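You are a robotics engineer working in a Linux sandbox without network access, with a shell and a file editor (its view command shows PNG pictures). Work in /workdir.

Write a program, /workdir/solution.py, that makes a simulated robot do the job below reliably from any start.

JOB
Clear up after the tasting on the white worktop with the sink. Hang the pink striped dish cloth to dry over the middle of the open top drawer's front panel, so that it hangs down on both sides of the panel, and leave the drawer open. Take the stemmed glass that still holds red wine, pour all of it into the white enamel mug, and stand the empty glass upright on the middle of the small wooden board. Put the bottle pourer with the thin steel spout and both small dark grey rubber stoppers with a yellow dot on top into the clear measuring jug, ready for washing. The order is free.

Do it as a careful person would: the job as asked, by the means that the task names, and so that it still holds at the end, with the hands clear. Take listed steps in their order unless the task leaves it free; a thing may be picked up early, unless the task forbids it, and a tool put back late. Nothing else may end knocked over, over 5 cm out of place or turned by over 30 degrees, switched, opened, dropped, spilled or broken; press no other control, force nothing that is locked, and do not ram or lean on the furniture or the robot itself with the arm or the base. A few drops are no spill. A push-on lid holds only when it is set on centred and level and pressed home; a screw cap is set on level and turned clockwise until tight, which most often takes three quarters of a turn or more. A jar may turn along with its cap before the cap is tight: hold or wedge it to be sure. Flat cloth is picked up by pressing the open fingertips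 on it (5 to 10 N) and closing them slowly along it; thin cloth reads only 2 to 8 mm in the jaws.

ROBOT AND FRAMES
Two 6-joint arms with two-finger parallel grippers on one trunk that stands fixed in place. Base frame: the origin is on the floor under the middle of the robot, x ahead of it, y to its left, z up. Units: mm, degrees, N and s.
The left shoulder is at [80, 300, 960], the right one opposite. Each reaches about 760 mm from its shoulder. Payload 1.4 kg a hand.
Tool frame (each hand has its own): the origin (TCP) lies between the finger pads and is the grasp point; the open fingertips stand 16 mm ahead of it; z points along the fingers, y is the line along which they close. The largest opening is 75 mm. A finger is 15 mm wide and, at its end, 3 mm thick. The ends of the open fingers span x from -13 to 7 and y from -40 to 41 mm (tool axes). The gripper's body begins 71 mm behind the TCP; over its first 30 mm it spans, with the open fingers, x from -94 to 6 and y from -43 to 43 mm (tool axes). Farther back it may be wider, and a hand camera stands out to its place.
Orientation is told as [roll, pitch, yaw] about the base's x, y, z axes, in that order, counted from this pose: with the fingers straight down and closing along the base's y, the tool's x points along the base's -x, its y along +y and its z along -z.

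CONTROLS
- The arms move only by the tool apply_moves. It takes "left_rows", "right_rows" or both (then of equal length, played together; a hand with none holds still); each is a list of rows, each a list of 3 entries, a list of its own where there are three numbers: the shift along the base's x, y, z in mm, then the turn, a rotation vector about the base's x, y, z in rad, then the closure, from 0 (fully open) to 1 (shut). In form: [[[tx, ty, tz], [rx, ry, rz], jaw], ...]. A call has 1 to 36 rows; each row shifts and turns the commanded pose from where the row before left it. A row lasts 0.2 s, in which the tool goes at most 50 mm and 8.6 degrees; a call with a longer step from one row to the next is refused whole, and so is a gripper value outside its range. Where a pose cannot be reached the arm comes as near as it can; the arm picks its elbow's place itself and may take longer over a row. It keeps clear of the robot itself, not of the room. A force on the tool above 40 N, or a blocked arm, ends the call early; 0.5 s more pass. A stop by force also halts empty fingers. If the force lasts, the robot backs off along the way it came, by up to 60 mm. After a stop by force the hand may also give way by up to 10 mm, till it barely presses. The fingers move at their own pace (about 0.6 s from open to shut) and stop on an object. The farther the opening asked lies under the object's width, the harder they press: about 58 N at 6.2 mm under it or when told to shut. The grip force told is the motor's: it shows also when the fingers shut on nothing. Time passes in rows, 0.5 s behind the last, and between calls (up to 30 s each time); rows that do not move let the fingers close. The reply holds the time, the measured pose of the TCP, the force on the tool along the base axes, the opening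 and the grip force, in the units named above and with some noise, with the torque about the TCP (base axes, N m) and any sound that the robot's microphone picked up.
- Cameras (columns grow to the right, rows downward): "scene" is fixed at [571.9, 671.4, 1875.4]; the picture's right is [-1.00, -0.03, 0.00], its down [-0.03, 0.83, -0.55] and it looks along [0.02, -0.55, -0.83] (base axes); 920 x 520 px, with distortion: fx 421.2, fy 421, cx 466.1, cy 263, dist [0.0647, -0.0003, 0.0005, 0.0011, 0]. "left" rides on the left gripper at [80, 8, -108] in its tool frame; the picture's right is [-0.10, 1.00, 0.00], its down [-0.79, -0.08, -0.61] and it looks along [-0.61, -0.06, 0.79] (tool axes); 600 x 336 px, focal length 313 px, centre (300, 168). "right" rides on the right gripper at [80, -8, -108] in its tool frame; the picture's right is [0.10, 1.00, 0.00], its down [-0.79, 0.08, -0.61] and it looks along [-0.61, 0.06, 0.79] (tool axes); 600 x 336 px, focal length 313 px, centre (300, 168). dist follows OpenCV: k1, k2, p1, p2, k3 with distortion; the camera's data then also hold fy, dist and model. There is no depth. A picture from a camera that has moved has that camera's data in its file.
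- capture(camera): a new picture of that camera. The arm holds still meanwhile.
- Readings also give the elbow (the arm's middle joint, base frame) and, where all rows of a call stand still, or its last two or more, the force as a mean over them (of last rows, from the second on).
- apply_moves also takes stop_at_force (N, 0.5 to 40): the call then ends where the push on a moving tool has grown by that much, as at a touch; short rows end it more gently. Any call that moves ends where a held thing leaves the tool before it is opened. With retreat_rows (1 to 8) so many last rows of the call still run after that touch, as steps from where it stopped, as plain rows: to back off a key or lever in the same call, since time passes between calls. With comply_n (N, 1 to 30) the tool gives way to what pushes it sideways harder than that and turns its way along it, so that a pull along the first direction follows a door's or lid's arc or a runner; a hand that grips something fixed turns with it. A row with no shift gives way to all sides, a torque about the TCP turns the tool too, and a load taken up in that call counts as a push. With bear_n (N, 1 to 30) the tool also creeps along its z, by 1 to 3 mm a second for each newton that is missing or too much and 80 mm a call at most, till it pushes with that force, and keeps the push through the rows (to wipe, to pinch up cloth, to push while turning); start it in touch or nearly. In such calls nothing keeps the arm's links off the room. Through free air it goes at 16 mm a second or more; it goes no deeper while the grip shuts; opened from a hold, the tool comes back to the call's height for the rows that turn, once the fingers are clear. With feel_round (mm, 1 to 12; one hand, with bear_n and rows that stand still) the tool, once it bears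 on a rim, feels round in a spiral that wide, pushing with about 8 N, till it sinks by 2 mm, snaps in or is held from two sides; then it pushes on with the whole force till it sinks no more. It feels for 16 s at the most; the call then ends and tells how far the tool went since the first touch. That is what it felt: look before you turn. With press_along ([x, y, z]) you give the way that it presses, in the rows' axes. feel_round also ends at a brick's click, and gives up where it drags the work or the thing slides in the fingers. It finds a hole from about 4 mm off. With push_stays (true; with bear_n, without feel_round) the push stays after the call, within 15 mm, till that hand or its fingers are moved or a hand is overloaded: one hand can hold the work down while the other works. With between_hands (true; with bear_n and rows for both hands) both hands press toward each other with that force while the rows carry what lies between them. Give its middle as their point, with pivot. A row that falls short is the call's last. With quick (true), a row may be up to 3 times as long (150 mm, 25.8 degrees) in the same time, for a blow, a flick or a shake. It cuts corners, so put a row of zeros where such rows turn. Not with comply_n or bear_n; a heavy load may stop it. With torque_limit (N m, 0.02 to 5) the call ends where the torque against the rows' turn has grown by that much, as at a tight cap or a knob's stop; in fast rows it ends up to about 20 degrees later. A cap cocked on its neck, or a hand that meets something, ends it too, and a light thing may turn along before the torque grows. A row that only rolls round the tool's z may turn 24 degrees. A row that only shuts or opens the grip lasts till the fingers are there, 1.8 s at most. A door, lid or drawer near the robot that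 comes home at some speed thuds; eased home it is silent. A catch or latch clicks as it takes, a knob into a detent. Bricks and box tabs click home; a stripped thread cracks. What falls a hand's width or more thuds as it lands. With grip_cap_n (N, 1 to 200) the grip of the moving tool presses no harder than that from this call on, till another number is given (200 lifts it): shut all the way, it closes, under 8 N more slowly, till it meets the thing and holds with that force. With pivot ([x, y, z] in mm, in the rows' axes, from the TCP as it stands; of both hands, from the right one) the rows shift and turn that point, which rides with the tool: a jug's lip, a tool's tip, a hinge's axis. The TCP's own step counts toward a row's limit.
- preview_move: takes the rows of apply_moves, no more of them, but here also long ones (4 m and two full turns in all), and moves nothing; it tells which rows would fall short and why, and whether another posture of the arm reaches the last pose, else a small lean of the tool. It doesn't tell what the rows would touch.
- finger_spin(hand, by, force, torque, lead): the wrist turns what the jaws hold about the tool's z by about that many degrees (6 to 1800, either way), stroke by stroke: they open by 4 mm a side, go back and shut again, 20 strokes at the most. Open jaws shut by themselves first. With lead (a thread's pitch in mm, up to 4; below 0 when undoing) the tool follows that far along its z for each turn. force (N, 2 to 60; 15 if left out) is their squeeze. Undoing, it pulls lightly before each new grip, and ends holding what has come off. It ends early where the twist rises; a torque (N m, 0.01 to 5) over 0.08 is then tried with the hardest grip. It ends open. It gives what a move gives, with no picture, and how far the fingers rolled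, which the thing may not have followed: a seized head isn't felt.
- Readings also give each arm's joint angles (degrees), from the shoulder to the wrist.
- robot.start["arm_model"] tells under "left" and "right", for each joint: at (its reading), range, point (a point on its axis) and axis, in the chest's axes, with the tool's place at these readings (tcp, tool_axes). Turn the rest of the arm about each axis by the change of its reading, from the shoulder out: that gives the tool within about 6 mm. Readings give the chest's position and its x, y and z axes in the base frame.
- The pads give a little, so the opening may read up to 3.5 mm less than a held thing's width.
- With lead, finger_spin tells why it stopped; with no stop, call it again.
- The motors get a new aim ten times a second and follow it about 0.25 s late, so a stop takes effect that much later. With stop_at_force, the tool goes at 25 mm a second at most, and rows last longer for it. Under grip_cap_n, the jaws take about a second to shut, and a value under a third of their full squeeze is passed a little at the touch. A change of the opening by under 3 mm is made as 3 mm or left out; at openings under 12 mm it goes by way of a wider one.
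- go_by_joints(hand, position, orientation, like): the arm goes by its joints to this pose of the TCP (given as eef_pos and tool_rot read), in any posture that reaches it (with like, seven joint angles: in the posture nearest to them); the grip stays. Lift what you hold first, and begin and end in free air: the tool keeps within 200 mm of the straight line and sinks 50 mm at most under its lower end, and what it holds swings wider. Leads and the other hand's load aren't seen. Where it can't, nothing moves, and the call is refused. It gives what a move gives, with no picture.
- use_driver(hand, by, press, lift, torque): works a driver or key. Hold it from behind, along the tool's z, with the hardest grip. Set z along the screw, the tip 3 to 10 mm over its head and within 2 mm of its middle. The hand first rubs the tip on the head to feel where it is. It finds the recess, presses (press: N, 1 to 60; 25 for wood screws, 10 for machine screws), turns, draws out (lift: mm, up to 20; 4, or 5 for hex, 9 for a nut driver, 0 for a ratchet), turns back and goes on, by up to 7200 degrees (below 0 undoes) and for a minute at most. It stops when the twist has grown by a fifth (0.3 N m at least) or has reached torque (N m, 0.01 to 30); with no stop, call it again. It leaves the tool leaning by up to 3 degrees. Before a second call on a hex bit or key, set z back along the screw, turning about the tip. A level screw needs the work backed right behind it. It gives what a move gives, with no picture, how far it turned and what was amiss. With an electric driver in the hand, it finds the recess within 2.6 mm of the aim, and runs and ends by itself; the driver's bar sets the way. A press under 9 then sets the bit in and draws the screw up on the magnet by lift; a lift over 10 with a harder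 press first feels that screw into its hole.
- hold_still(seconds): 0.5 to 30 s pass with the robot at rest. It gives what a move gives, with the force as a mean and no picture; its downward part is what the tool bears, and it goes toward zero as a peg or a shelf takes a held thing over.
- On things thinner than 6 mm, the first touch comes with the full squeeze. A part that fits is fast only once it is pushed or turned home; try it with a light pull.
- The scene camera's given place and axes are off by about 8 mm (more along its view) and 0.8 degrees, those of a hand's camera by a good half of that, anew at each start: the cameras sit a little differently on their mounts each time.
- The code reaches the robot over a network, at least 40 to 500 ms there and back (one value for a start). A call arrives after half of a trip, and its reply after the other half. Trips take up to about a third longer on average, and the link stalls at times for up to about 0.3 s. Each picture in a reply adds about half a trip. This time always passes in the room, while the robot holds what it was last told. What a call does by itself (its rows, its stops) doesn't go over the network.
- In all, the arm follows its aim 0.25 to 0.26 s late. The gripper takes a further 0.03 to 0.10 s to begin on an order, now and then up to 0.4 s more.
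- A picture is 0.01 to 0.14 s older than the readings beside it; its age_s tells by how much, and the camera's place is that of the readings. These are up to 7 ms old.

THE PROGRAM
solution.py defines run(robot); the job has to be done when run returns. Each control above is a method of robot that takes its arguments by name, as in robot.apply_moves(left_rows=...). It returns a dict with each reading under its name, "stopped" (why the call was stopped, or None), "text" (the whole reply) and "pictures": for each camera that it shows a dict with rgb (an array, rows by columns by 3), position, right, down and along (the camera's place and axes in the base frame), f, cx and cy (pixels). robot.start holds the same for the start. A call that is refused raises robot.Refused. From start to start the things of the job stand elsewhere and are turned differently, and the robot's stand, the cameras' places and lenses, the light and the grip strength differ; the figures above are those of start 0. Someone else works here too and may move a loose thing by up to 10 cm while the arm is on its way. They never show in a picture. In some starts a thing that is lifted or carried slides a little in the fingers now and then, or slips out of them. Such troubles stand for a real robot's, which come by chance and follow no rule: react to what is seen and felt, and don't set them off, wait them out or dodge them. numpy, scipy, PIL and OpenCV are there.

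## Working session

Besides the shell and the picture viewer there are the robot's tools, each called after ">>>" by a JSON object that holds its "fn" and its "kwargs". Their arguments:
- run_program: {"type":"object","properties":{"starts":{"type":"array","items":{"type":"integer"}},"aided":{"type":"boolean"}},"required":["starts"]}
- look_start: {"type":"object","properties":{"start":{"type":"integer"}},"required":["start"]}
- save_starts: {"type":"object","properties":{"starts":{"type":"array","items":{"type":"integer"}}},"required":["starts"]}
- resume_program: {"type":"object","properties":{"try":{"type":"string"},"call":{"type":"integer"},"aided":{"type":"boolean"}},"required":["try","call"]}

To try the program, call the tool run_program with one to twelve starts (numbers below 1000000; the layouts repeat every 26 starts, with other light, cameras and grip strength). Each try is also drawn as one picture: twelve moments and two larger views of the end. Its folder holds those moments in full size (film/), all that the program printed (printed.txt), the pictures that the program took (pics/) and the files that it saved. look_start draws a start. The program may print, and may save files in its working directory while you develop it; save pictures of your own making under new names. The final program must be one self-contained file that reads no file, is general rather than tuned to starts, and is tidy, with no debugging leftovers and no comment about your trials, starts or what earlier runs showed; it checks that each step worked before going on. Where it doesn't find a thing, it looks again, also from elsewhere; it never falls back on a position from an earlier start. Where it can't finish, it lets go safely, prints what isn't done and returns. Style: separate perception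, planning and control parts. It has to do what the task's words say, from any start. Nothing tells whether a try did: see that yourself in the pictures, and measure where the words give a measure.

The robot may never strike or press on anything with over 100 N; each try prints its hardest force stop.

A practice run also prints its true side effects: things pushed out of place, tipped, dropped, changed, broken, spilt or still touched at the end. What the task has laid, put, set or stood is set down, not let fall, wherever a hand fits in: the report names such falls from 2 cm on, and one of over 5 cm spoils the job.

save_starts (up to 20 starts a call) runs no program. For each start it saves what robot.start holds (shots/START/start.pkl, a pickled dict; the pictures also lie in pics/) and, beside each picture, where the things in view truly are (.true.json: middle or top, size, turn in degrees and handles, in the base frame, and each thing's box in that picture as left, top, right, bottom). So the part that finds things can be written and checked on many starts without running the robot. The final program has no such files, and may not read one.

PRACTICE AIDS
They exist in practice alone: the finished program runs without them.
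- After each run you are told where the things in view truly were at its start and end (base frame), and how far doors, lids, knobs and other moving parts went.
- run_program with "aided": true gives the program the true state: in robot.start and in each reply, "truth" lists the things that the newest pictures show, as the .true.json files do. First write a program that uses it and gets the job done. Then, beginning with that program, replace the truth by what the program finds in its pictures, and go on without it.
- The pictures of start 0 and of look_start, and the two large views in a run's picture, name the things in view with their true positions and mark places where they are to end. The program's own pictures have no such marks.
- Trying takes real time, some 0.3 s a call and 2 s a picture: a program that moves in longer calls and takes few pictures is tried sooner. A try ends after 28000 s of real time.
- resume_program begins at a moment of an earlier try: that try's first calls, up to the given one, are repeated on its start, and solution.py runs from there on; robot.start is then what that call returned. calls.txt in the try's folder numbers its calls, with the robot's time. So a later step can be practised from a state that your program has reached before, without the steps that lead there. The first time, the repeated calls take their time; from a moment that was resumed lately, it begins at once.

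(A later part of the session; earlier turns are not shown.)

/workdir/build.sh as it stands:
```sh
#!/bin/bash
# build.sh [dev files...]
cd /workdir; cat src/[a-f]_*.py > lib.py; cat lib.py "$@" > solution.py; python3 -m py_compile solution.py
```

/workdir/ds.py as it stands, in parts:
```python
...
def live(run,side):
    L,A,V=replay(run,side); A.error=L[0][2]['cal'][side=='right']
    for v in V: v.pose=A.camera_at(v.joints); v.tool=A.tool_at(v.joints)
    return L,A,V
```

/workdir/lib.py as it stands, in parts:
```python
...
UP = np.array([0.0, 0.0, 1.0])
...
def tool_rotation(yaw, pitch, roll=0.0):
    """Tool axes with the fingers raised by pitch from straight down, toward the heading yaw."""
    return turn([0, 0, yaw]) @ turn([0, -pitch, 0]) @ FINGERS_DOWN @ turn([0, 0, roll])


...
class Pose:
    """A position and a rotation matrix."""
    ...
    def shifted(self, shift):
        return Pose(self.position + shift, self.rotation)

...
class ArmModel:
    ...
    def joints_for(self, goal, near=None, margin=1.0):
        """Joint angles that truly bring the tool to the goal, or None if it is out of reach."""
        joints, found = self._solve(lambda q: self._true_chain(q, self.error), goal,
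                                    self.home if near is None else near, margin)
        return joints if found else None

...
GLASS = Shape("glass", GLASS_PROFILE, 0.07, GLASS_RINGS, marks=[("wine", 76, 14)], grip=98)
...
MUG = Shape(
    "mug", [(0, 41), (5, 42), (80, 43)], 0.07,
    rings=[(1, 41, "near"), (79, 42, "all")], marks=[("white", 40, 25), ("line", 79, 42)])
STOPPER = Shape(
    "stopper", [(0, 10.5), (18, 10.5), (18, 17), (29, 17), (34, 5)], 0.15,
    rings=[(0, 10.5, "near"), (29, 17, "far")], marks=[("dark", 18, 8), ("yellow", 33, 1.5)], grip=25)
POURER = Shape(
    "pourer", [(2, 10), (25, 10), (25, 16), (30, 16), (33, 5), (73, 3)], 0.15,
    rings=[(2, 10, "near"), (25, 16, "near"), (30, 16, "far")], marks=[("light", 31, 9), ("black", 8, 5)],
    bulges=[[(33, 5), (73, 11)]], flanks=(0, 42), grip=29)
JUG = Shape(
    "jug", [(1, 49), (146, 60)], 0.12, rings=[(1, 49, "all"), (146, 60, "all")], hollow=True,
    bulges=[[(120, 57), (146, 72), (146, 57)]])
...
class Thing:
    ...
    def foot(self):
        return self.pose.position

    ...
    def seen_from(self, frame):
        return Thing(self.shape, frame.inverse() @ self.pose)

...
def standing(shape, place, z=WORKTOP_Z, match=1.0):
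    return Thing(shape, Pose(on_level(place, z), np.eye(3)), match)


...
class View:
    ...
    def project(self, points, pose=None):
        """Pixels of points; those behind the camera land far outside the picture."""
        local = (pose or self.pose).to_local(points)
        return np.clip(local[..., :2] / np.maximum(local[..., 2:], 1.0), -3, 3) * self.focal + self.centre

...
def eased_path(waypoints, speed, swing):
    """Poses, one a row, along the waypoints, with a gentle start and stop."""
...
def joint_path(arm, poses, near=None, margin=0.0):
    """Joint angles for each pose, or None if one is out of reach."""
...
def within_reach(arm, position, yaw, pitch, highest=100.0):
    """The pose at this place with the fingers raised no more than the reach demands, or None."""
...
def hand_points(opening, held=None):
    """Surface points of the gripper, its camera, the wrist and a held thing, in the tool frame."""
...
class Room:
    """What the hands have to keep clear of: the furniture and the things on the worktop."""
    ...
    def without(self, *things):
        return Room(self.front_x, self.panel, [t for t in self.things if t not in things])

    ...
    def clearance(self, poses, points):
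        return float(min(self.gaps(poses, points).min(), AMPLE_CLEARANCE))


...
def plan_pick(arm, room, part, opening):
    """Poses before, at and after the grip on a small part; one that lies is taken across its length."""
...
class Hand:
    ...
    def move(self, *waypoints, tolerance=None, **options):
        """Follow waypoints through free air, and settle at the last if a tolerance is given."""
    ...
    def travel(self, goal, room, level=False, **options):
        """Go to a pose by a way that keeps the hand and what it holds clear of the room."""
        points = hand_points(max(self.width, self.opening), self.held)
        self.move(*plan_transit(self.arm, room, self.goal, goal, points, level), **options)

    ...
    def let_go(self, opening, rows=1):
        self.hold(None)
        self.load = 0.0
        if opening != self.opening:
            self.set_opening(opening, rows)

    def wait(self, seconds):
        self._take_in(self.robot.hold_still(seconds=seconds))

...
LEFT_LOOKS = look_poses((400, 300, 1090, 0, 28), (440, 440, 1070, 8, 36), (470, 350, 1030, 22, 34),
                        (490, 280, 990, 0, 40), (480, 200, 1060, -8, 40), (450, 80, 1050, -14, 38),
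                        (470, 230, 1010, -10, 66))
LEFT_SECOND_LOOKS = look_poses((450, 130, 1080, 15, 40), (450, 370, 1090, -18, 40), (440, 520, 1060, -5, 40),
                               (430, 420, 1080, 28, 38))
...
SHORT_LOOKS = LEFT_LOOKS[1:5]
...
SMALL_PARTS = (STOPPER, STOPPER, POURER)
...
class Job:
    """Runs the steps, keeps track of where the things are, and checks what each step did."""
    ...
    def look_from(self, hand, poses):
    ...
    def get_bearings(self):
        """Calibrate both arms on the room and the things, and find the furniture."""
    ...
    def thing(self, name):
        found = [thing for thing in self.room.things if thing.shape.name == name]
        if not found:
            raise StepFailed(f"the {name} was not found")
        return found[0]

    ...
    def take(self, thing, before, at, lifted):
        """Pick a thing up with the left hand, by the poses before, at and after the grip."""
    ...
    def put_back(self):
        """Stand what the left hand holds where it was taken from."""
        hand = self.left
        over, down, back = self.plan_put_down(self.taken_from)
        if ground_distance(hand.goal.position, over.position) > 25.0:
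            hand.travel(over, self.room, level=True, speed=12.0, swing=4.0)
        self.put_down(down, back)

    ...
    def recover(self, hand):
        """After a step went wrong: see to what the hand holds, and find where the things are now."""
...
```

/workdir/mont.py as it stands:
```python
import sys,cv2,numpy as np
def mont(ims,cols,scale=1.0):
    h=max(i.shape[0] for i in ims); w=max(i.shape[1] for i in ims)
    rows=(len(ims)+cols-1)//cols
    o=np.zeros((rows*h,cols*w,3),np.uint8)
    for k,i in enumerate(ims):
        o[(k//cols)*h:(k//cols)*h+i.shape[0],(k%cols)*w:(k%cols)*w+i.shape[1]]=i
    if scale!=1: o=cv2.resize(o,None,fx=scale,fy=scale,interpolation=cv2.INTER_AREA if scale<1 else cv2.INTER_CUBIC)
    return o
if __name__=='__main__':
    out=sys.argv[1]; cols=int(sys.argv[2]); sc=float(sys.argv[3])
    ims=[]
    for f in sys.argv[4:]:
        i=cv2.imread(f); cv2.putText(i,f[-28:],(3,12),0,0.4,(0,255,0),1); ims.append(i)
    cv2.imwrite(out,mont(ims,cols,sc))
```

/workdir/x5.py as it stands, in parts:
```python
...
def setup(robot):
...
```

```bash
cd /workdir && cut -c1-330 runs/015_start222/detail.txt | grep -v "move err" | head -30; cat > e24.py <<'EOF'
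from ds import *
run=sys.argv[1]; L,A,V=live(run,'left'); a=int(sys.argv[2])
W=[v for v in V if v.call>=a][:4]
for t in W[-1].truth:
    if any(w in t['name'] for w in('stopper','pourer')): print({k:v for k,v in t.items() if k!='box'})
ims=[]
for v in W:
    c=v.project(np.array([630,320,925.])); x=int(np.clip(c[0]-130,0,340)); y=int(np.clip(c[1]-75,0,186))
    ims.append(cv2.resize(v.rgb[y:y+150,x:x+260,::-1][::-1,::-1],None,fx=2.4,fy=2.4,interpolation=cv2.INTER_CUBIC))
cv2.imwrite('v/a.png',mont(ims,2))
EOF
python3 e24.py runs/015_start222 64
```

```text
 #27 get_bearings 577.0 [ 471.  -211.3  878. ] glass[650. 201. 910.]0.15 mug[769. 190. 910.]0.12 board[666.  40. 910.]0.45 stopper[610. 341. 910.]0.39 stopper[609. 281. 910.]0.33 pourer[685. 311. 910.]0.28 jug[627. 459. 910.]0.22
 #29 sight stopper [ 0.2 -0.3  0.8] 0.42
 #32 set_opening 22.9 err [-0.2 -0.  -1.8]
 #37 set_opening 60.1 err [ 0.1  0.1 -1.4]
 #41 sight stopper [-0.6  0.8 -0.8] 0.30
 #43 set_opening 23.1 err [-1.1  0.6  0.4]
 #47 set_opening 59.5 err [-0.6  0.   3.3]
 #51 sight pourer [ 0.1 -1.8  0.7] 0.29
 #53 set_opening 30.7 err [ 0.5 -1.7  2. ]
 #58 set_opening 59.8 err [-0.8 -0.   1.5]
 #77 survey jug[628. 461. 910.]0.20 mug[768. 191. 910.]0.13 board[666.  41. 910.]0.43 glass[651. 201. 910.]0.15 stopper[631. 388. 910.]0.30 stopper[588. 235. 910.]0.17(tilt 90 yaw -12)
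 #79 sight stopper [-0.6 -2.3 -2.8] 0.16
 #81 set_opening 23.4 err [ 1.  -0.6  1.4]
 #84 is_in_place jug True
 #89 set_opening 41.1 err [-0.2 -1.3 -1.8]
 #107 survey jug[628. 461. 910.]0.20 mug[766. 190. 910.]0.13 board[666.  41. 910.]0.43 glass[650. 201. 910.]0.18 stopper[632. 388. 910.]0.26
 #127 survey jug[627. 460. 910.]0.19 mug[769. 190. 910.]0.13 board[666.  40. 910.]0.40 glass[649. 201. 910.]0.15 stopper[631. 388. 910.]0.26
 #143 survey jug[627. 458. 910.]0.19 mug[766. 191. 910.]0.13 board[666.  41. 910.]0.42 glass[650. 201. 910.]0.17 stopper[631. 387. 910.]0.30
 #163 survey jug[627. 460. 910.]0.19 mug[768. 190. 910.]0.14 board[666.  41. 910.]0.40 glass[649. 201. 910.]0.15 stopper[631. 388. 910.]0.24
 #179 survey jug[627. 460. 910.]0.19 mug[767. 191. 910.]0.13 board[666.  41. 910.]0.42 glass[649. 201. 910.]0.17 stopper[631. 387. 910.]0.26
 #199 survey jug[627. 461. 910.]0.19 mug[768. 190. 910.]0.13 board[666.  41. 910.]0.40 glass[649. 201. 910.]0.15 stopper[631. 388. 910.]0.28
 #215 survey jug[628. 460. 910.]0.20 mug[767. 191. 910.]0.13 board[666.  41. 910.]0.42 glass[649. 201. 910.]0.17 stopper[631. 388. 910.]0.29
{'name': 'vacuum stopper', 'centre': [597.0, 234.0, 925.0], 'size': [34.0, 34.0, 34.0], 'yaw': -39.0, 'tilt': 71, 'foot_top_z': [901.0, 950.0]}
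{'name': 'vacuum stopper', 'centre': [632.0, 387.0, 927.0], 'size': [34.0, 34.0, 34.0], 'yaw': -93.0, 'tilt': 0, 'foot_top_z': [910.0, 944.0]}
{'name': 'bottle pourer', 'centre': [588.0, 336.0, 928.0], 'size': [32.0, 32.0, 71.0], 'yaw': 108.0, 'tilt': 76, 'foot_top_z': [902.0, 955.0]}
```

View /workdir/v/a.png

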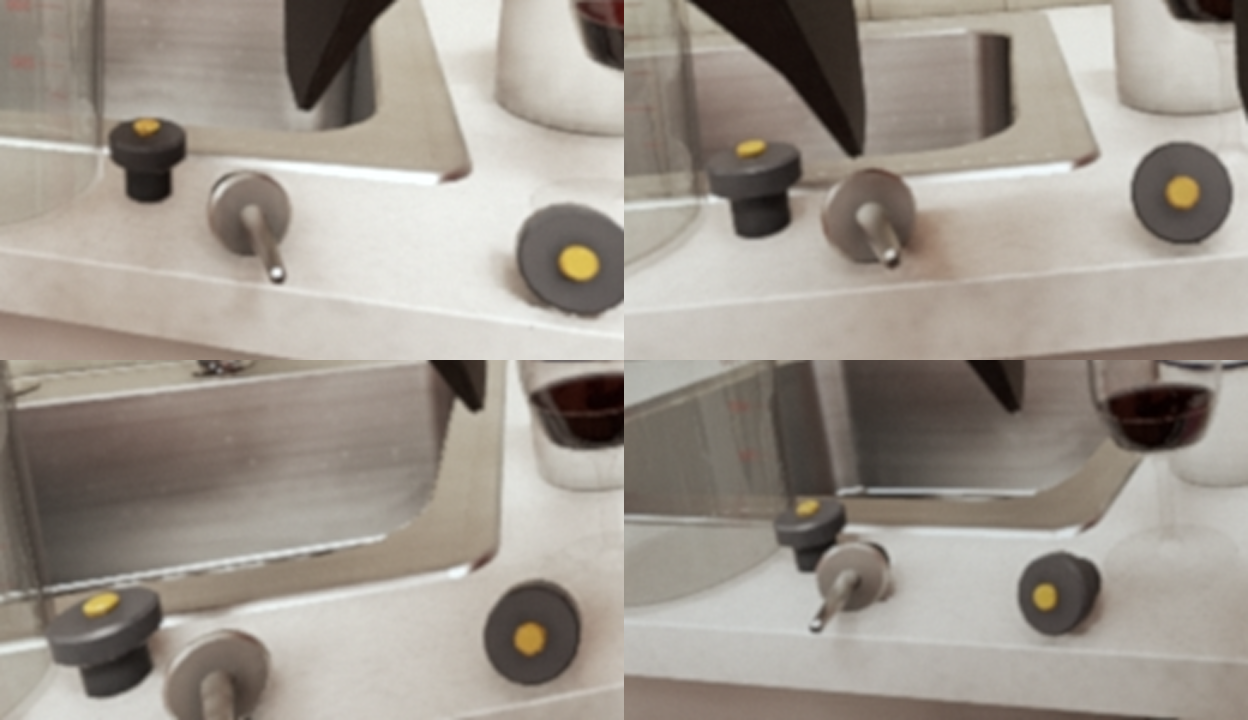

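```bash
cd /workdir && cat > x6.py <<'EOF'
def lay_down(J, rng):
    h = J.left
    parts = sorted([t for t in J.room.things if t.shape in SMALL_PARTS], key=lambda t: (t.shape is POURER, t.foot[1]))
    y0 = parts[0].foot[1] - 280
    for part, place in zip(parts, ((640, 262), (630, 355), (655, 308))):
        J.take(part, *plan_pick(h.arm, J.room, part, 52.0))
        for _ in range(300):
            roll, yaw, pitch = rng.choice([-1, 1]) * rng.uniform(40, 110), rng.uniform(-35, 35), rng.uniform(35, 85)
            goal = Pose([place[0], place[1] + y0, 935 + rng.uniform(0, 20)], tool_rotation(yaw, pitch, roll))
            way = [h.goal.shifted(30 * UP), goal.shifted(40 * UP), goal]
            if J.room.clearance([goal], hand_points(52., h.held)) > 8 and joint_path(h.arm, eased_path([h.goal] + way, 20., 8.), margin=3.): break
        h.move(*way[:2], speed=15.); h.move(goal, speed=8., tolerance=4.)
        h.let_go(56.); h.wait(1.); h.move(way[1], speed=15.)
        h.travel(LEFT_LOOKS[3], J.room); h.move(within_reach(h.arm, np.array([560., 300., 1000.]), 0., 40.))
def experiment(robot):
    setup(robot); J = Job(robot); J.get_bearings(); h = J.left
    rng = np.random.default_rng(int(abs(robot.start['left_eef_pos'][0] * 10) + robot.start['right_eef_pos'][2] * 10))
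    lay_down(J, rng); h.opening = 75.
    J.look_from(h, SHORT_LOOKS); J.look_from(h, LEFT_SECOND_LOOKS)
EOF
./build.sh src/dev_log.py x5.py x6.py
```

```text
(no output)
```

>>> {"fn": "run_program", "kwargs": {"starts": [220,221,223,224,226], "aided": true}}

```text
start 220: the program ran to its end; ended at 69 s after 29 calls; force stops 0; side effects: none; picture: runs/016_start220/film.png
truly, at the start (base frame, mm): dish cloth middle [721.0, -199.0, 911.0], its own corners [[563.0, -354.0, 907.0], [865.0, -357.0, 911.0], [873.0, -53.0, 911.0], [571.0, -51.0, 910.0]], 100% lying open; used tasting glass middle [650.0, 200.0, 986.0], turned 0.0 degrees; enamel mug middle [785.0, 190.0, 950.0], turned 0.0 degrees; wooden box lid middle [689.0, 46.0, 915.0], turned 85.0 degrees; measuring jug middle [626.0, 475.0, 984.0], turned 90.0 degrees; vacuum stopper middle [610.0, 340.0, 927.0], turned 0.0 degrees; bottle pourer middle [687.0, 310.0, 948.0], turned 0.0 degrees; top drawer middle [674.0, -209.0, 787.0], slid to 150.0 (shut 0.0, open 475.0); opened wine bottle middle [355.0, -665.0, 1030.0], turned 180.0 degrees; opened wine bottle middle [245.0, -665.0, 1030.0], turned 180.0 degrees
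truly, at the end (base frame, mm): dish cloth middle [721.0, -199.0, 911.0], its own corners [[563.0, -354.0, 907.0], [865.0, -357.0, 911.0], [873.0, -53.0, 911.0], [571.0, -51.0, 910.0]], 100% lying open; used tasting glass middle [650.0, 200.0, 986.0], turned 0.0 degrees; enamel mug middle [785.0, 190.0, 950.0], turned 0.0 degrees; wooden box lid middle [689.0, 46.0, 915.0], turned 85.0 degrees; vacuum stopper middle [641.0, 259.0, 927.0], turned -5.0 degrees; measuring jug middle [626.0, 475.0, 984.0], turned 90.0 degrees; vacuum stopper middle [610.0, 340.0, 927.0], turned 0.0 degrees; bottle pourer middle [687.0, 310.0, 948.0], turned 0.0 degrees; top drawer middle [674.0, -209.0, 787.0], slid to 150.0 (shut 0.0, open 475.0)
truly, parts that move: top drawer slides from 0 (shut) to 475 (open) mm: 150 at the start, 150 to 150 on the way, 150 at the end
Traceback (most recent call last):
  File "solution.py", line 1752, in run
    try: experiment(robot)
         ~~~~~~~~~~^^^^^^^
  File "solution.py", line 1802, in experiment
    lay_down(J, rng); h.opening = 75.
    ~~~~~~~~^^^^^^^^
  File "solution.py", line 1790, in lay_down
    J.take(part, *plan_pick(h.arm, J.room, part, 52.0))
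    ~~~~~~^^^^^^^^^^^^^^^^^^^^^^^^^^^^^^^^^^^^^^^^^^^^^
  File "solution.py", line 1513, in take
    shift = self.confirm(thing)
  File "solution.py", line 1451, in confirm
    raise StepFailed(f"the {thing.shape.name} is no longer where it was found")
<run_path>.StepFailed: the stopper is no longer where it was found

start 221: the program ran to its end; ended at 63 s after 32 calls; force stops 0; side effects: vacuum stopper is still touched; picture: runs/016_start221/film.png
truly, at the start (base frame, mm): dish cloth middle [721.0, -199.0, 911.0], its own corners [[563.0, -354.0, 907.0], [865.0, -357.0, 911.0], [873.0, -53.0, 911.0], [571.0, -51.0, 910.0]], 100% lying open; used tasting glass middle [650.0, 200.0, 986.0], turned 0.0 degrees; enamel mug middle [785.0, 190.0, 950.0], turned 0.0 degrees; wooden box lid middle [654.0, 53.0, 915.0], turned -17.0 degrees; vacuum stopper middle [610.0, 280.0, 927.0], turned 0.0 degrees; measuring jug middle [626.0, 475.0, 984.0], turned 90.0 degrees; vacuum stopper middle [610.0, 340.0, 927.0], turned 0.0 degrees; bottle pourer middle [687.0, 310.0, 948.0], turned 0.0 degrees; top drawer middle [674.0, -209.0, 787.0], slid to 150.0 (shut 0.0, open 475.0); opened wine bottle middle [355.0, -665.0, 1030.0], turned 180.0 degrees; opened wine bottle middle [245.0, -665.0, 1030.0], turned 180.0 degrees
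truly, at the end (base frame, mm): dish cloth middle [721.0, -199.0, 911.0], its own corners [[563.0, -354.0, 907.0], [865.0, -357.0, 911.0], [873.0, -53.0, 911.0], [571.0, -51.0, 910.0]], 100% lying open; used tasting glass middle [650.0, 200.0, 986.0], turned 0.0 degrees; enamel mug middle [785.0, 190.0, 950.0], turned 0.0 degrees; wooden box lid middle [654.0, 53.0, 915.0], turned -17.0 degrees; vacuum stopper middle [602.0, 291.0, 956.0], turned 0.0 degrees; measuring jug middle [626.0, 475.0, 984.0], turned 90.0 degrees; vacuum stopper middle [610.0, 340.0, 927.0], turned 0.0 degrees; bottle pourer middle [687.0, 310.0, 948.0], turned 0.0 degrees; top drawer middle [674.0, -209.0, 787.0], slid to 150.0 (shut 0.0, open 475.0)
truly, parts that move: top drawer slides from 0 (shut) to 475 (open) mm: 150 at the start, 150 to 150 on the way, 150 at the end
Traceback (most recent call last):
  File "solution.py", line 1752, in run
    try: experiment(robot)
         ~~~~~~~~~~^^^^^^^
  File "solution.py", line 1802, in experiment
    lay_down(J, rng); h.opening = 75.
    ~~~~~~~~^^^^^^^^
  File "solution.py", line 1796, in lay_down
    h.move(*way[:2], speed=15.); h.move(goal, speed=8., tolerance=4.)
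    ~~~~~~^^^^^^^^^^^^^^^^^^^^^
  File "solution.py", line 1764, in g
    r = f(*a, **k); s = show(r, *a)
  File "solution.py", line 1277, in move
    stopped = self.follow(waypoints, **options)
  File "solution.py", line 1244, in follow
    raise StepFailed(f"the {self.side} arm cannot reach {np.round(waypoints[-1].position)}")
<run_path>.StepFailed: the left arm cannot reach [640. 261. 994.]

start 223: the program ran to its end; ended at 71 s after 32 calls; force stops 0; side effects: vacuum stopper is still touched; picture: runs/016_start223/film.png
truly, at the start (base frame, mm): dish cloth middle [721.0, -199.0, 911.0], its own corners [[563.0, -354.0, 907.0], [865.0, -357.0, 911.0], [873.0, -53.0, 911.0], [571.0, -51.0, 910.0]], 100% lying open; used tasting glass middle [650.0, 200.0, 986.0], turned 0.0 degrees; enamel mug middle [785.0, 190.0, 950.0], turned 0.0 degrees; wooden box lid middle [669.0, 27.0, 915.0], turned -12.0 degrees; vacuum stopper middle [610.0, 280.0, 927.0], turned 0.0 degrees; measuring jug middle [626.0, 475.0, 984.0], turned 90.0 degrees; vacuum stopper middle [610.0, 340.0, 927.0], turned 0.0 degrees; bottle pourer middle [687.0, 310.0, 948.0], turned 0.0 degrees; top drawer middle [674.0, -209.0, 787.0], slid to 150.0 (shut 0.0, open 475.0); opened wine bottle middle [355.0, -665.0, 1030.0], turned 180.0 degrees; opened wine bottle middle [245.0, -665.0, 1030.0], turned 180.0 degrees
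truly, at the end (base frame, mm): dish cloth middle [721.0, -199.0, 911.0], its own corners [[563.0, -354.0, 907.0], [865.0, -357.0, 911.0], [873.0, -53.0, 911.0], [571.0, -51.0, 910.0]], 100% lying open; used tasting glass middle [650.0, 200.0, 986.0], turned 0.0 degrees; enamel mug middle [785.0, 190.0, 950.0], turned 0.0 degrees; wooden box lid middle [669.0, 27.0, 915.0], turned -12.0 degrees; vacuum stopper middle [604.0, 292.0, 956.0], turned -1.0 degrees; measuring jug middle [626.0, 475.0, 984.0], turned 90.0 degrees; vacuum stopper middle [610.0, 340.0, 927.0], turned 0.0 degrees; bottle pourer middle [687.0, 310.0, 948.0], turned 0.0 degrees; top drawer middle [674.0, -209.0, 787.0], slid to 150.0 (shut 0.0, open 475.0)
truly, parts that move: top drawer slides from 0 (shut) to 475 (open) mm: 150 at the start, 150 to 150 on the way, 150 at the end
Traceback (most recent call last):
  File "solution.py", line 1752, in run
    try: experiment(robot)
         ~~~~~~~~~~^^^^^^^
  File "solution.py", line 1802, in experiment
    lay_down(J, rng); h.opening = 75.
    ~~~~~~~~^^^^^^^^
  File "solution.py", line 1796, in lay_down
    h.move(*way[:2], speed=15.); h.move(goal, speed=8., tolerance=4.)
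    ~~~~~~^^^^^^^^^^^^^^^^^^^^^
  File "solution.py", line 1764, in g
    r = f(*a, **k); s = show(r, *a)
  File "solution.py", line 1277, in move
    stopped = self.follow(waypoints, **options)
  File "solution.py", line 1244, in follow
    raise StepFailed(f"the {self.side} arm cannot reach {np.round(waypoints[-1].position)}")
<run_path>.StepFailed: the left arm cannot reach [640. 262. 982.]

start 224: the program ran to its end; ended at 137 s after 56 calls; force stops 0; side effects: pourer is still touched; picture: runs/016_start224/film.png
truly, at the start (base frame, mm): dish cloth middle [721.0, -199.0, 911.0], its own corners [[563.0, -354.0, 907.0], [865.0, -357.0, 911.0], [873.0, -53.0, 911.0], [571.0, -51.0, 910.0]], 100% lying open; used tasting glass middle [650.0, 200.0, 986.0], turned 0.0 degrees; enamel mug middle [785.0, 190.0, 950.0], turned 0.0 degrees; wooden box lid middle [716.0, 46.0, 915.0], turned 81.0 degrees; vacuum stopper middle [610.0, 280.0, 927.0], turned 0.0 degrees; measuring jug middle [626.0, 475.0, 984.0], turned 90.0 degrees; vacuum stopper middle [610.0, 340.0, 927.0], turned 0.0 degrees; bottle pourer middle [687.0, 310.0, 948.0], turned 0.0 degrees; top drawer middle [674.0, -209.0, 787.0], slid to 150.0 (shut 0.0, open 475.0); opened wine bottle middle [355.0, -665.0, 1030.0], turned 180.0 degrees; opened wine bottle middle [245.0, -665.0, 1030.0], turned 180.0 degrees
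truly, at the end (base frame, mm): dish cloth middle [721.0, -199.0, 911.0], its own corners [[563.0, -354.0, 907.0], [865.0, -357.0, 911.0], [873.0, -53.0, 911.0], [571.0, -51.0, 910.0]], 100% lying open; used tasting glass middle [650.0, 200.0, 986.0], turned 0.0 degrees; enamel mug middle [785.0, 190.0, 950.0], turned 0.0 degrees; wooden box lid middle [716.0, 46.0, 915.0], turned 81.0 degrees; vacuum stopper middle [632.0, 249.0, 925.0], turned 88.0 degrees; measuring jug middle [626.0, 475.0, 984.0], turned 90.0 degrees; vacuum stopper middle [638.0, 352.0, 925.0], turned -83.0 degrees; bottle pourer middle [672.0, 310.0, 969.0], turned 0.0 degrees; top drawer middle [674.0, -209.0, 787.0], slid to 150.0 (shut 0.0, open 475.0)
truly, parts that move: top drawer slides from 0 (shut) to 475 (open) mm: 150 at the start, 150 to 150 on the way, 150 at the end
Traceback (most recent call last):
  File "solution.py", line 1752, in run
    try: experiment(robot)
         ~~~~~~~~~~^^^^^^^
  File "solution.py", line 1802, in experiment
    lay_down(J, rng); h.opening = 75.
    ~~~~~~~~^^^^^^^^
  File "solution.py", line 1796, in lay_down
    h.move(*way[:2], speed=15.); h.move(goal, speed=8., tolerance=4.)
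    ~~~~~~^^^^^^^^^^^^^^^^^^^^^
  File "solution.py", line 1764, in g
    r = f(*a, **k); s = show(r, *a)
  File "solution.py", line 1277, in move
    stopped = self.follow(waypoints, **options)
  File "solution.py", line 1244, in follow
    raise StepFailed(f"the {self.side} arm cannot reach {np.round(waypoints[-1].position)}")
<run_path>.StepFailed: the left arm cannot reach [655. 309. 989.]

start 226: the program ran to its end; ended at 66 s after 29 calls; force stops 0; side effects: none; picture: runs/016_start226/film.png
truly, at the start (base frame, mm): dish cloth middle [721.0, -199.0, 911.0], its own corners [[563.0, -354.0, 907.0], [865.0, -357.0, 911.0], [873.0, -53.0, 911.0], [571.0, -51.0, 910.0]], 100% lying open; used tasting glass middle [650.0, 200.0, 986.0], turned 0.0 degrees; enamel mug middle [785.0, 190.0, 950.0], turned 0.0 degrees; wooden box lid middle [643.0, 51.0, 915.0], turned -99.0 degrees; vacuum stopper middle [610.0, 280.0, 927.0], turned 0.0 degrees; measuring jug middle [626.0, 475.0, 984.0], turned 90.0 degrees; vacuum stopper middle [610.0, 340.0, 927.0], turned 0.0 degrees; bottle pourer middle [687.0, 310.0, 948.0], turned 0.0 degrees; top drawer middle [674.0, -209.0, 787.0], slid to 150.0 (shut 0.0, open 475.0); opened wine bottle middle [355.0, -665.0, 1030.0], turned 180.0 degrees; opened wine bottle middle [245.0, -665.0, 1030.0], turned 180.0 degrees
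truly, at the end (base frame, mm): dish cloth middle [721.0, -199.0, 911.0], its own corners [[563.0, -354.0, 907.0], [865.0, -357.0, 911.0], [873.0, -53.0, 911.0], [571.0, -51.0, 910.0]], 100% lying open; used tasting glass middle [650.0, 200.0, 986.0], turned 0.0 degrees; enamel mug middle [785.0, 190.0, 950.0], turned 0.0 degrees; wooden box lid middle [643.0, 51.0, 915.0], turned -99.0 degrees; vacuum stopper middle [638.0, 271.0, 927.0], turned 0.0 degrees; measuring jug middle [626.0, 475.0, 984.0], turned 90.0 degrees; vacuum stopper middle [610.0, 340.0, 927.0], turned 0.0 degrees; bottle pourer middle [687.0, 310.0, 948.0], turned 0.0 degrees; top drawer middle [674.0, -209.0, 787.0], slid to 150.0 (shut 0.0, open 475.0)
truly, parts that move: top drawer slides from 0 (shut) to 475 (open) mm: 150 at the start, 150 to 150 on the way, 150 at the end
Traceback (most recent call last):
  File "solution.py", line 1752, in run
    try: experiment(robot)
         ~~~~~~~~~~^^^^^^^
  File "solution.py", line 1802, in experiment
    lay_down(J, rng); h.opening = 75.
    ~~~~~~~~^^^^^^^^
  File "solution.py", line 1790, in lay_down
    J.take(part, *plan_pick(h.arm, J.room, part, 52.0))
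    ~~~~~~^^^^^^^^^^^^^^^^^^^^^^^^^^^^^^^^^^^^^^^^^^^^^
  File "solution.py", line 1513, in take
    shift = self.confirm(thing)
  File "solution.py", line 1451, in confirm
    raise StepFailed(f"the {thing.shape.name} is no longer where it was found")
<run_path>.StepFailed: the stopper is no longer where it was found
```

```bash
cd /workdir && cat > x6.py <<'EOF'
def drop_way(arm, room, start, held, place, rng):
    P = hand_points(52., held)
    for _ in range(1500):
        roll, yaw, pitch = rng.choice([-1, 1]) * rng.uniform(35, 100), rng.uniform(-30, 30), rng.uniform(35, 85)
        goal = Pose([place[0] + rng.uniform(-8, 8), place[1] + rng.uniform(-8, 8), 935 + rng.uniform(0, 35)], tool_rotation(yaw, pitch, roll))
        if arm.joints_for(goal, margin=4.) is None or room.clearance([goal], P) < 8: continue
        way = [start.shifted(20 * UP), goal.shifted(30 * UP), goal]
        path = eased_path([start] + way, 20., 8.)
        if joint_path(arm, path, margin=2.) and room.clearance(path, P) > 4: return way
def lay_down(J, rng):
    h = J.left
    y0 = J.thing('jug').foot[1] - 460
    for name, y, place in (('pourer', 310, (680, 290)), ('stopper', 280, (625, 270)), ('stopper', 340, (625, 345))):
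        for _ in range(2):
            try:
                part = min([t for t in J.room.things if t.shape.name == name], key=lambda t: abs(t.foot[1] - y - y0))
                J.take(part, *plan_pick(h.arm, J.room, part, 52.0)); break
            except StepFailed as e: print(e); J.recover(h)
        way = drop_way(h.arm, J.room, h.goal, h.held, (place[0], place[1] + y0), rng)
        if way is None: print('no way', name); J.put_back(); continue
        h.move(*way[:2], speed=15.); h.move(way[2], speed=8., tolerance=4.)
        h.let_go(56.); h.wait(1.); h.move(way[1], way[0], speed=15.)
def experiment(robot):
    setup(robot); J = Job(robot); J.get_bearings(); h = J.left
    rng = np.random.default_rng(int(abs(robot.start['left_eef_pos'][0] * 10) + robot.start['right_eef_pos'][2] * 10))
    lay_down(J, rng); h.opening = 75.
    J.look_from(h, SHORT_LOOKS); J.look_from(h, LEFT_SECOND_LOOKS)
EOF
cat > t4.py <<'EOF'
from ds import *
exec(open('x6.py').read())
L,A,V=live('runs/015_start222','left')
T=[standing(GLASS,(650,200)),standing(MUG,(769,190)),standing(JUG,(629,460)),standing(POURER,(687,310)),standing(STOPPER,(610,280)),standing(STOPPER,(610,340))]
room=Room(577.,None,T); rng=np.random.default_rng(1)
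for part,place in zip(T[3:],((680,290),(625,270),(625,345))):
    b,g,l=plan_pick(A,room,part,52.); room=room.without(part)
    for k in range(3):
        t=time.time(); w=drop_way(A,room,l,part.seen_from(g),place,rng); print(part.shape.name, w and (w[2].position, np.degrees(np.arccos((w[2]@part.seen_from(g).pose).rotation[2,2]))),time.time()-t)
EOF
./build.sh src/dev_log.py x5.py x6.py; python3 t4.py
```

```text
pourer (array([687.9, 285.9, 944. ]), np.float64(39.887367882253)) 0.5963263511657715
pourer (array([683.5, 286.4, 939.7]), np.float64(31.120763881288003)) 0.38996076583862305
pourer (array([684.8, 292.3, 963.1]), np.float64(27.231306614601316)) 1.7029786109924316
stopper (array([618.1, 264.5, 969. ]), np.float64(64.8908663545772)) 0.18877553939819336
stopper (array([629.7, 268.2, 965. ]), np.float64(51.006164994797)) 0.19392848014831543
stopper (array([631.2, 270. , 937.7]), np.float64(36.711892609803776)) 0.520963191986084
stopper (array([618.7, 348.8, 946.9]), np.float64(29.651816118260847)) 0.15932297706604004
stopper (array([620.4, 348.1, 939.6]), np.float64(38.86652792018517)) 0.1751253604888916
stopper (array([622.3, 339. , 951.5]), np.float64(31.986620245939342)) 0.24123501777648926
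```

>>> {"fn": "run_program", "kwargs": {"starts": [220,221,223,224,226], "aided": true}}

```text
start 220: the program ran to its end; ended at 195 s after 73 calls; force stops 0; side effects: none; picture: runs/017_start220/film.png
truly, at the start (base frame, mm): dish cloth middle [721.0, -199.0, 911.0], its own corners [[563.0, -354.0, 907.0], [865.0, -357.0, 911.0], [873.0, -53.0, 911.0], [571.0, -51.0, 910.0]], 100% lying open; used tasting glass middle [650.0, 200.0, 986.0], turned 0.0 degrees; enamel mug middle [785.0, 190.0, 950.0], turned 0.0 degrees; wooden box lid middle [689.0, 46.0, 915.0], turned 85.0 degrees; measuring jug middle [626.0, 475.0, 984.0], turned 90.0 degrees; vacuum stopper middle [610.0, 340.0, 927.0], turned 0.0 degrees; bottle pourer middle [687.0, 310.0, 948.0], turned 0.0 degrees; top drawer middle [674.0, -209.0, 787.0], slid to 150.0 (shut 0.0, open 475.0); opened wine bottle middle [355.0, -665.0, 1030.0], turned 180.0 degrees; opened wine bottle middle [245.0, -665.0, 1030.0], turned 180.0 degrees
truly, at the end (base frame, mm): dish cloth middle [721.0, -199.0, 911.0], its own corners [[563.0, -354.0, 907.0], [865.0, -357.0, 911.0], [873.0, -53.0, 911.0], [571.0, -51.0, 910.0]], 100% lying open; used tasting glass middle [650.0, 200.0, 986.0], turned 0.0 degrees; enamel mug middle [785.0, 190.0, 950.0], turned 0.0 degrees; wooden box lid middle [689.0, 46.0, 915.0], turned 85.0 degrees; vacuum stopper middle [620.0, 243.0, 925.0], turned 72.0 degrees; measuring jug middle [626.0, 475.0, 984.0], turned 90.0 degrees; vacuum stopper middle [642.0, 341.0, 925.0], turned -136.0 degrees; bottle pourer middle [683.0, 268.0, 948.0], turned 1.0 degrees; top drawer middle [674.0, -209.0, 787.0], slid to 150.0 (shut 0.0, open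 475.0)
truly, parts that move: top drawer slides from 0 (shut) to 475 (open) mm: 150 at the start, 150 to 150 on the way, 150 at the end

start 221: the program ran to its end; ended at 198 s after 88 calls; force stops 0; side effects: none; picture: runs/017_start221/film.png
truly, at the start (base frame, mm): dish cloth middle [721.0, -199.0, 911.0], its own corners [[563.0, -354.0, 907.0], [865.0, -357.0, 911.0], [873.0, -53.0, 911.0], [571.0, -51.0, 910.0]], 100% lying open; used tasting glass middle [650.0, 200.0, 986.0], turned 0.0 degrees; enamel mug middle [785.0, 190.0, 950.0], turned 0.0 degrees; wooden box lid middle [654.0, 53.0, 915.0], turned -17.0 degrees; vacuum stopper middle [610.0, 280.0, 927.0], turned 0.0 degrees; measuring jug middle [626.0, 475.0, 984.0], turned 90.0 degrees; vacuum stopper middle [610.0, 340.0, 927.0], turned 0.0 degrees; bottle pourer middle [687.0, 310.0, 948.0], turned 0.0 degrees; top drawer middle [674.0, -209.0, 787.0], slid to 150.0 (shut 0.0, open 475.0); opened wine bottle middle [355.0, -665.0, 1030.0], turned 180.0 degrees; opened wine bottle middle [245.0, -665.0, 1030.0], turned 180.0 degrees
truly, at the end (base frame, mm): dish cloth middle [721.0, -199.0, 911.0], its own corners [[563.0, -354.0, 907.0], [865.0, -357.0, 911.0], [873.0, -53.0, 911.0], [571.0, -51.0, 910.0]], 100% lying open; used tasting glass middle [650.0, 200.0, 986.0], turned 0.0 degrees; enamel mug middle [785.0, 190.0, 950.0], turned 0.0 degrees; wooden box lid middle [654.0, 53.0, 915.0], turned -17.0 degrees; vacuum stopper middle [646.0, 270.0, 925.0], turned 86.0 degrees; measuring jug middle [626.0, 475.0, 984.0], turned 90.0 degrees; vacuum stopper middle [646.0, 345.0, 927.0], turned -48.0 degrees; bottle pourer middle [696.0, 288.0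, 948.0], turned 42.0 degrees; top drawer middle [674.0, -209.0, 787.0], slid to 150.0 (shut 0.0, open 475.0)
truly, parts that move: top drawer slides from 0 (shut) to 475 (open) mm: 150 at the start, 150 to 150 on the way, 150 at the end
the stopper is no longer where it was found

start 223: the program ran to its end; ended at 221 s after 72 calls; force stops 0; side effects: none; picture: runs/017_start223/film.png
truly, at the start (base frame, mm): dish cloth middle [721.0, -199.0, 911.0], its own corners [[563.0, -354.0, 907.0], [865.0, -357.0, 911.0], [873.0, -53.0, 911.0], [571.0, -51.0, 910.0]], 100% lying open; used tasting glass middle [650.0, 200.0, 986.0], turned 0.0 degrees; enamel mug middle [785.0, 190.0, 950.0], turned 0.0 degrees; wooden box lid middle [669.0, 27.0, 915.0], turned -12.0 degrees; vacuum stopper middle [610.0, 280.0, 927.0], turned 0.0 degrees; measuring jug middle [626.0, 475.0, 984.0], turned 90.0 degrees; vacuum stopper middle [610.0, 340.0, 927.0], turned 0.0 degrees; bottle pourer middle [687.0, 310.0, 948.0], turned 0.0 degrees; top drawer middle [674.0, -209.0, 787.0], slid to 150.0 (shut 0.0, open 475.0); opened wine bottle middle [355.0, -665.0, 1030.0], turned 180.0 degrees; opened wine bottle middle [245.0, -665.0, 1030.0], turned 180.0 degrees
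truly, at the end (base frame, mm): dish cloth middle [721.0, -199.0, 911.0], its own corners [[563.0, -354.0, 907.0], [865.0, -357.0, 911.0], [873.0, -53.0, 911.0], [571.0, -51.0, 910.0]], 100% lying open; used tasting glass middle [650.0, 200.0, 986.0], turned 0.0 degrees; enamel mug middle [785.0, 190.0, 950.0], turned 0.0 degrees; wooden box lid middle [669.0, 27.0, 915.0], turned -12.0 degrees; vacuum stopper middle [612.0, 281.0, 927.0], turned 49.0 degrees; measuring jug middle [626.0, 475.0, 984.0], turned 90.0 degrees; vacuum stopper middle [612.0, 338.0, 927.0], turned -80.0 degrees; bottle pourer middle [688.0, 271.0, 948.0], turned 56.0 degrees; top drawer middle [674.0, -209.0, 787.0], slid to 150.0 (shut 0.0, open 475.0)
truly, parts that move: top drawer slides from 0 (shut) to 475 (open) mm: 150 at the start, 150 to 150 on the way, 150 at the end; spray bottle trigger turns from 0 (shut) to 20 (open) degrees: -0 at the start, -0 to -0 on the way, -0 at the end
no way stopper
no way stopper

start 224: the program ran to its end; ended at 89 s after 37 calls; force stops 0; side effects: none; picture: runs/017_start224/film.png
truly, at the start (base frame, mm): dish cloth middle [721.0, -199.0, 911.0], its own corners [[563.0, -354.0, 907.0], [865.0, -357.0, 911.0], [873.0, -53.0, 911.0], [571.0, -51.0, 910.0]], 100% lying open; used tasting glass middle [650.0, 200.0, 986.0], turned 0.0 degrees; enamel mug middle [785.0, 190.0, 950.0], turned 0.0 degrees; wooden box lid middle [716.0, 46.0, 915.0], turned 81.0 degrees; vacuum stopper middle [610.0, 280.0, 927.0], turned 0.0 degrees; measuring jug middle [626.0, 475.0, 984.0], turned 90.0 degrees; vacuum stopper middle [610.0, 340.0, 927.0], turned 0.0 degrees; bottle pourer middle [687.0, 310.0, 948.0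], turned 0.0 degrees; top drawer middle [674.0, -209.0, 787.0], slid to 150.0 (shut 0.0, open 475.0); opened wine bottle middle [355.0, -665.0, 1030.0], turned 180.0 degrees; opened wine bottle middle [245.0, -665.0, 1030.0], turned 180.0 degrees
truly, at the end (base frame, mm): dish cloth middle [721.0, -199.0, 911.0], its own corners [[563.0, -354.0, 907.0], [865.0, -357.0, 911.0], [873.0, -53.0, 911.0], [571.0, -51.0, 910.0]], 100% lying open; used tasting glass middle [650.0, 200.0, 986.0], turned 0.0 degrees; enamel mug middle [785.0, 190.0, 950.0], turned 0.0 degrees; wooden box lid middle [716.0, 46.0, 915.0], turned 81.0 degrees; vacuum stopper middle [610.0, 280.0, 927.0], turned 0.0 degrees; measuring jug middle [626.0, 475.0, 984.0], turned 90.0 degrees; vacuum stopper middle [610.0, 340.0, 927.0], turned 0.0 degrees; bottle pourer middle [687.0, 279.0, 948.0], turned 27.0 degrees; top drawer middle [674.0, -209.0, 787.0], slid to 150.0 (shut 0.0, open 475.0); spray bottle middle [1085.0, 120.0, 1045.0], turned -90.0 degrees
truly, parts that move: top drawer slides from 0 (shut) to 475 (open) mm: 150 at the start, 150 to 150 on the way, 150 at the end; spray bottle trigger turns from 0 (shut) to 20 (open) degrees: -0 at the start, -0 to -0 on the way, -0 at the end
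Traceback (most recent call last):
  File "solution.py", line 1752, in run
    try: experiment(robot)
         ~~~~~~~~~~^^^^^^^
  File "solution.py", line 1810, in experiment
    lay_down(J, rng); h.opening = 75.
    ~~~~~~~~^^^^^^^^
  File "solution.py", line 1806, in lay_down
    h.let_go(56.); h.wait(1.); h.move(way[1], way[0], speed=15.)
                               ~~~~~~^^^^^^^^^^^^^^^^^^^^^^^^^^^
  File "solution.py", line 1764, in g
    r = f(*a, **k); s = show(r, *a)
  File "solution.py", line 1277, in move
    stopped = self.follow(waypoints, **options)
  File "solution.py", line 1244, in follow
    raise StepFailed(f"the {self.side} arm cannot reach {np.round(waypoints[-1].position)}")
<run_path>.StepFailed: the left arm cannot reach [672. 310. 985.]

start 226: the program ran to its end; ended at 188 s after 73 calls; force stops 0; side effects: none; picture: runs/017_start226/film.png
truly, at the start (base frame, mm): dish cloth middle [721.0, -199.0, 911.0], its own corners [[563.0, -354.0, 907.0], [865.0, -357.0, 911.0], [873.0, -53.0, 911.0], [571.0, -51.0, 910.0]], 100% lying open; used tasting glass middle [650.0, 200.0, 986.0], turned 0.0 degrees; enamel mug middle [785.0, 190.0, 950.0], turned 0.0 degrees; wooden box lid middle [643.0, 51.0, 915.0], turned -99.0 degrees; vacuum stopper middle [610.0, 280.0, 927.0], turned 0.0 degrees; measuring jug middle [626.0, 475.0, 984.0], turned 90.0 degrees; vacuum stopper middle [610.0, 340.0, 927.0], turned 0.0 degrees; bottle pourer middle [687.0, 310.0, 948.0], turned 0.0 degrees; top drawer middle [674.0, -209.0, 787.0], slid to 150.0 (shut 0.0, open 475.0); opened wine bottle middle [355.0, -665.0, 1030.0], turned 180.0 degrees; opened wine bottle middle [245.0, -665.0, 1030.0], turned 180.0 degrees
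truly, at the end (base frame, mm): dish cloth middle [721.0, -199.0, 911.0], its own corners [[563.0, -354.0, 907.0], [865.0, -357.0, 911.0], [873.0, -53.0, 911.0], [571.0, -51.0, 910.0]], 100% lying open; used tasting glass middle [650.0, 200.0, 986.0], turned 0.0 degrees; enamel mug middle [785.0, 190.0, 950.0], turned 0.0 degrees; wooden box lid middle [643.0, 51.0, 915.0], turned -99.0 degrees; vacuum stopper middle [624.0, 264.0, 927.0], turned 53.0 degrees; measuring jug middle [626.0, 475.0, 984.0], turned 90.0 degrees; vacuum stopper middle [635.0, 377.0, 925.0], turned -30.0 degrees; bottle pourer middle [692.0, 276.0, 948.0], turned 45.0 degrees; top drawer middle [674.0, -209.0, 787.0], slid to 150.0 (shut 0.0, open 475.0)
truly, parts that move: top drawer slides from 0 (shut) to 475 (open) mm: 150 at the start, 150 to 150 on the way, 150 at the end
```

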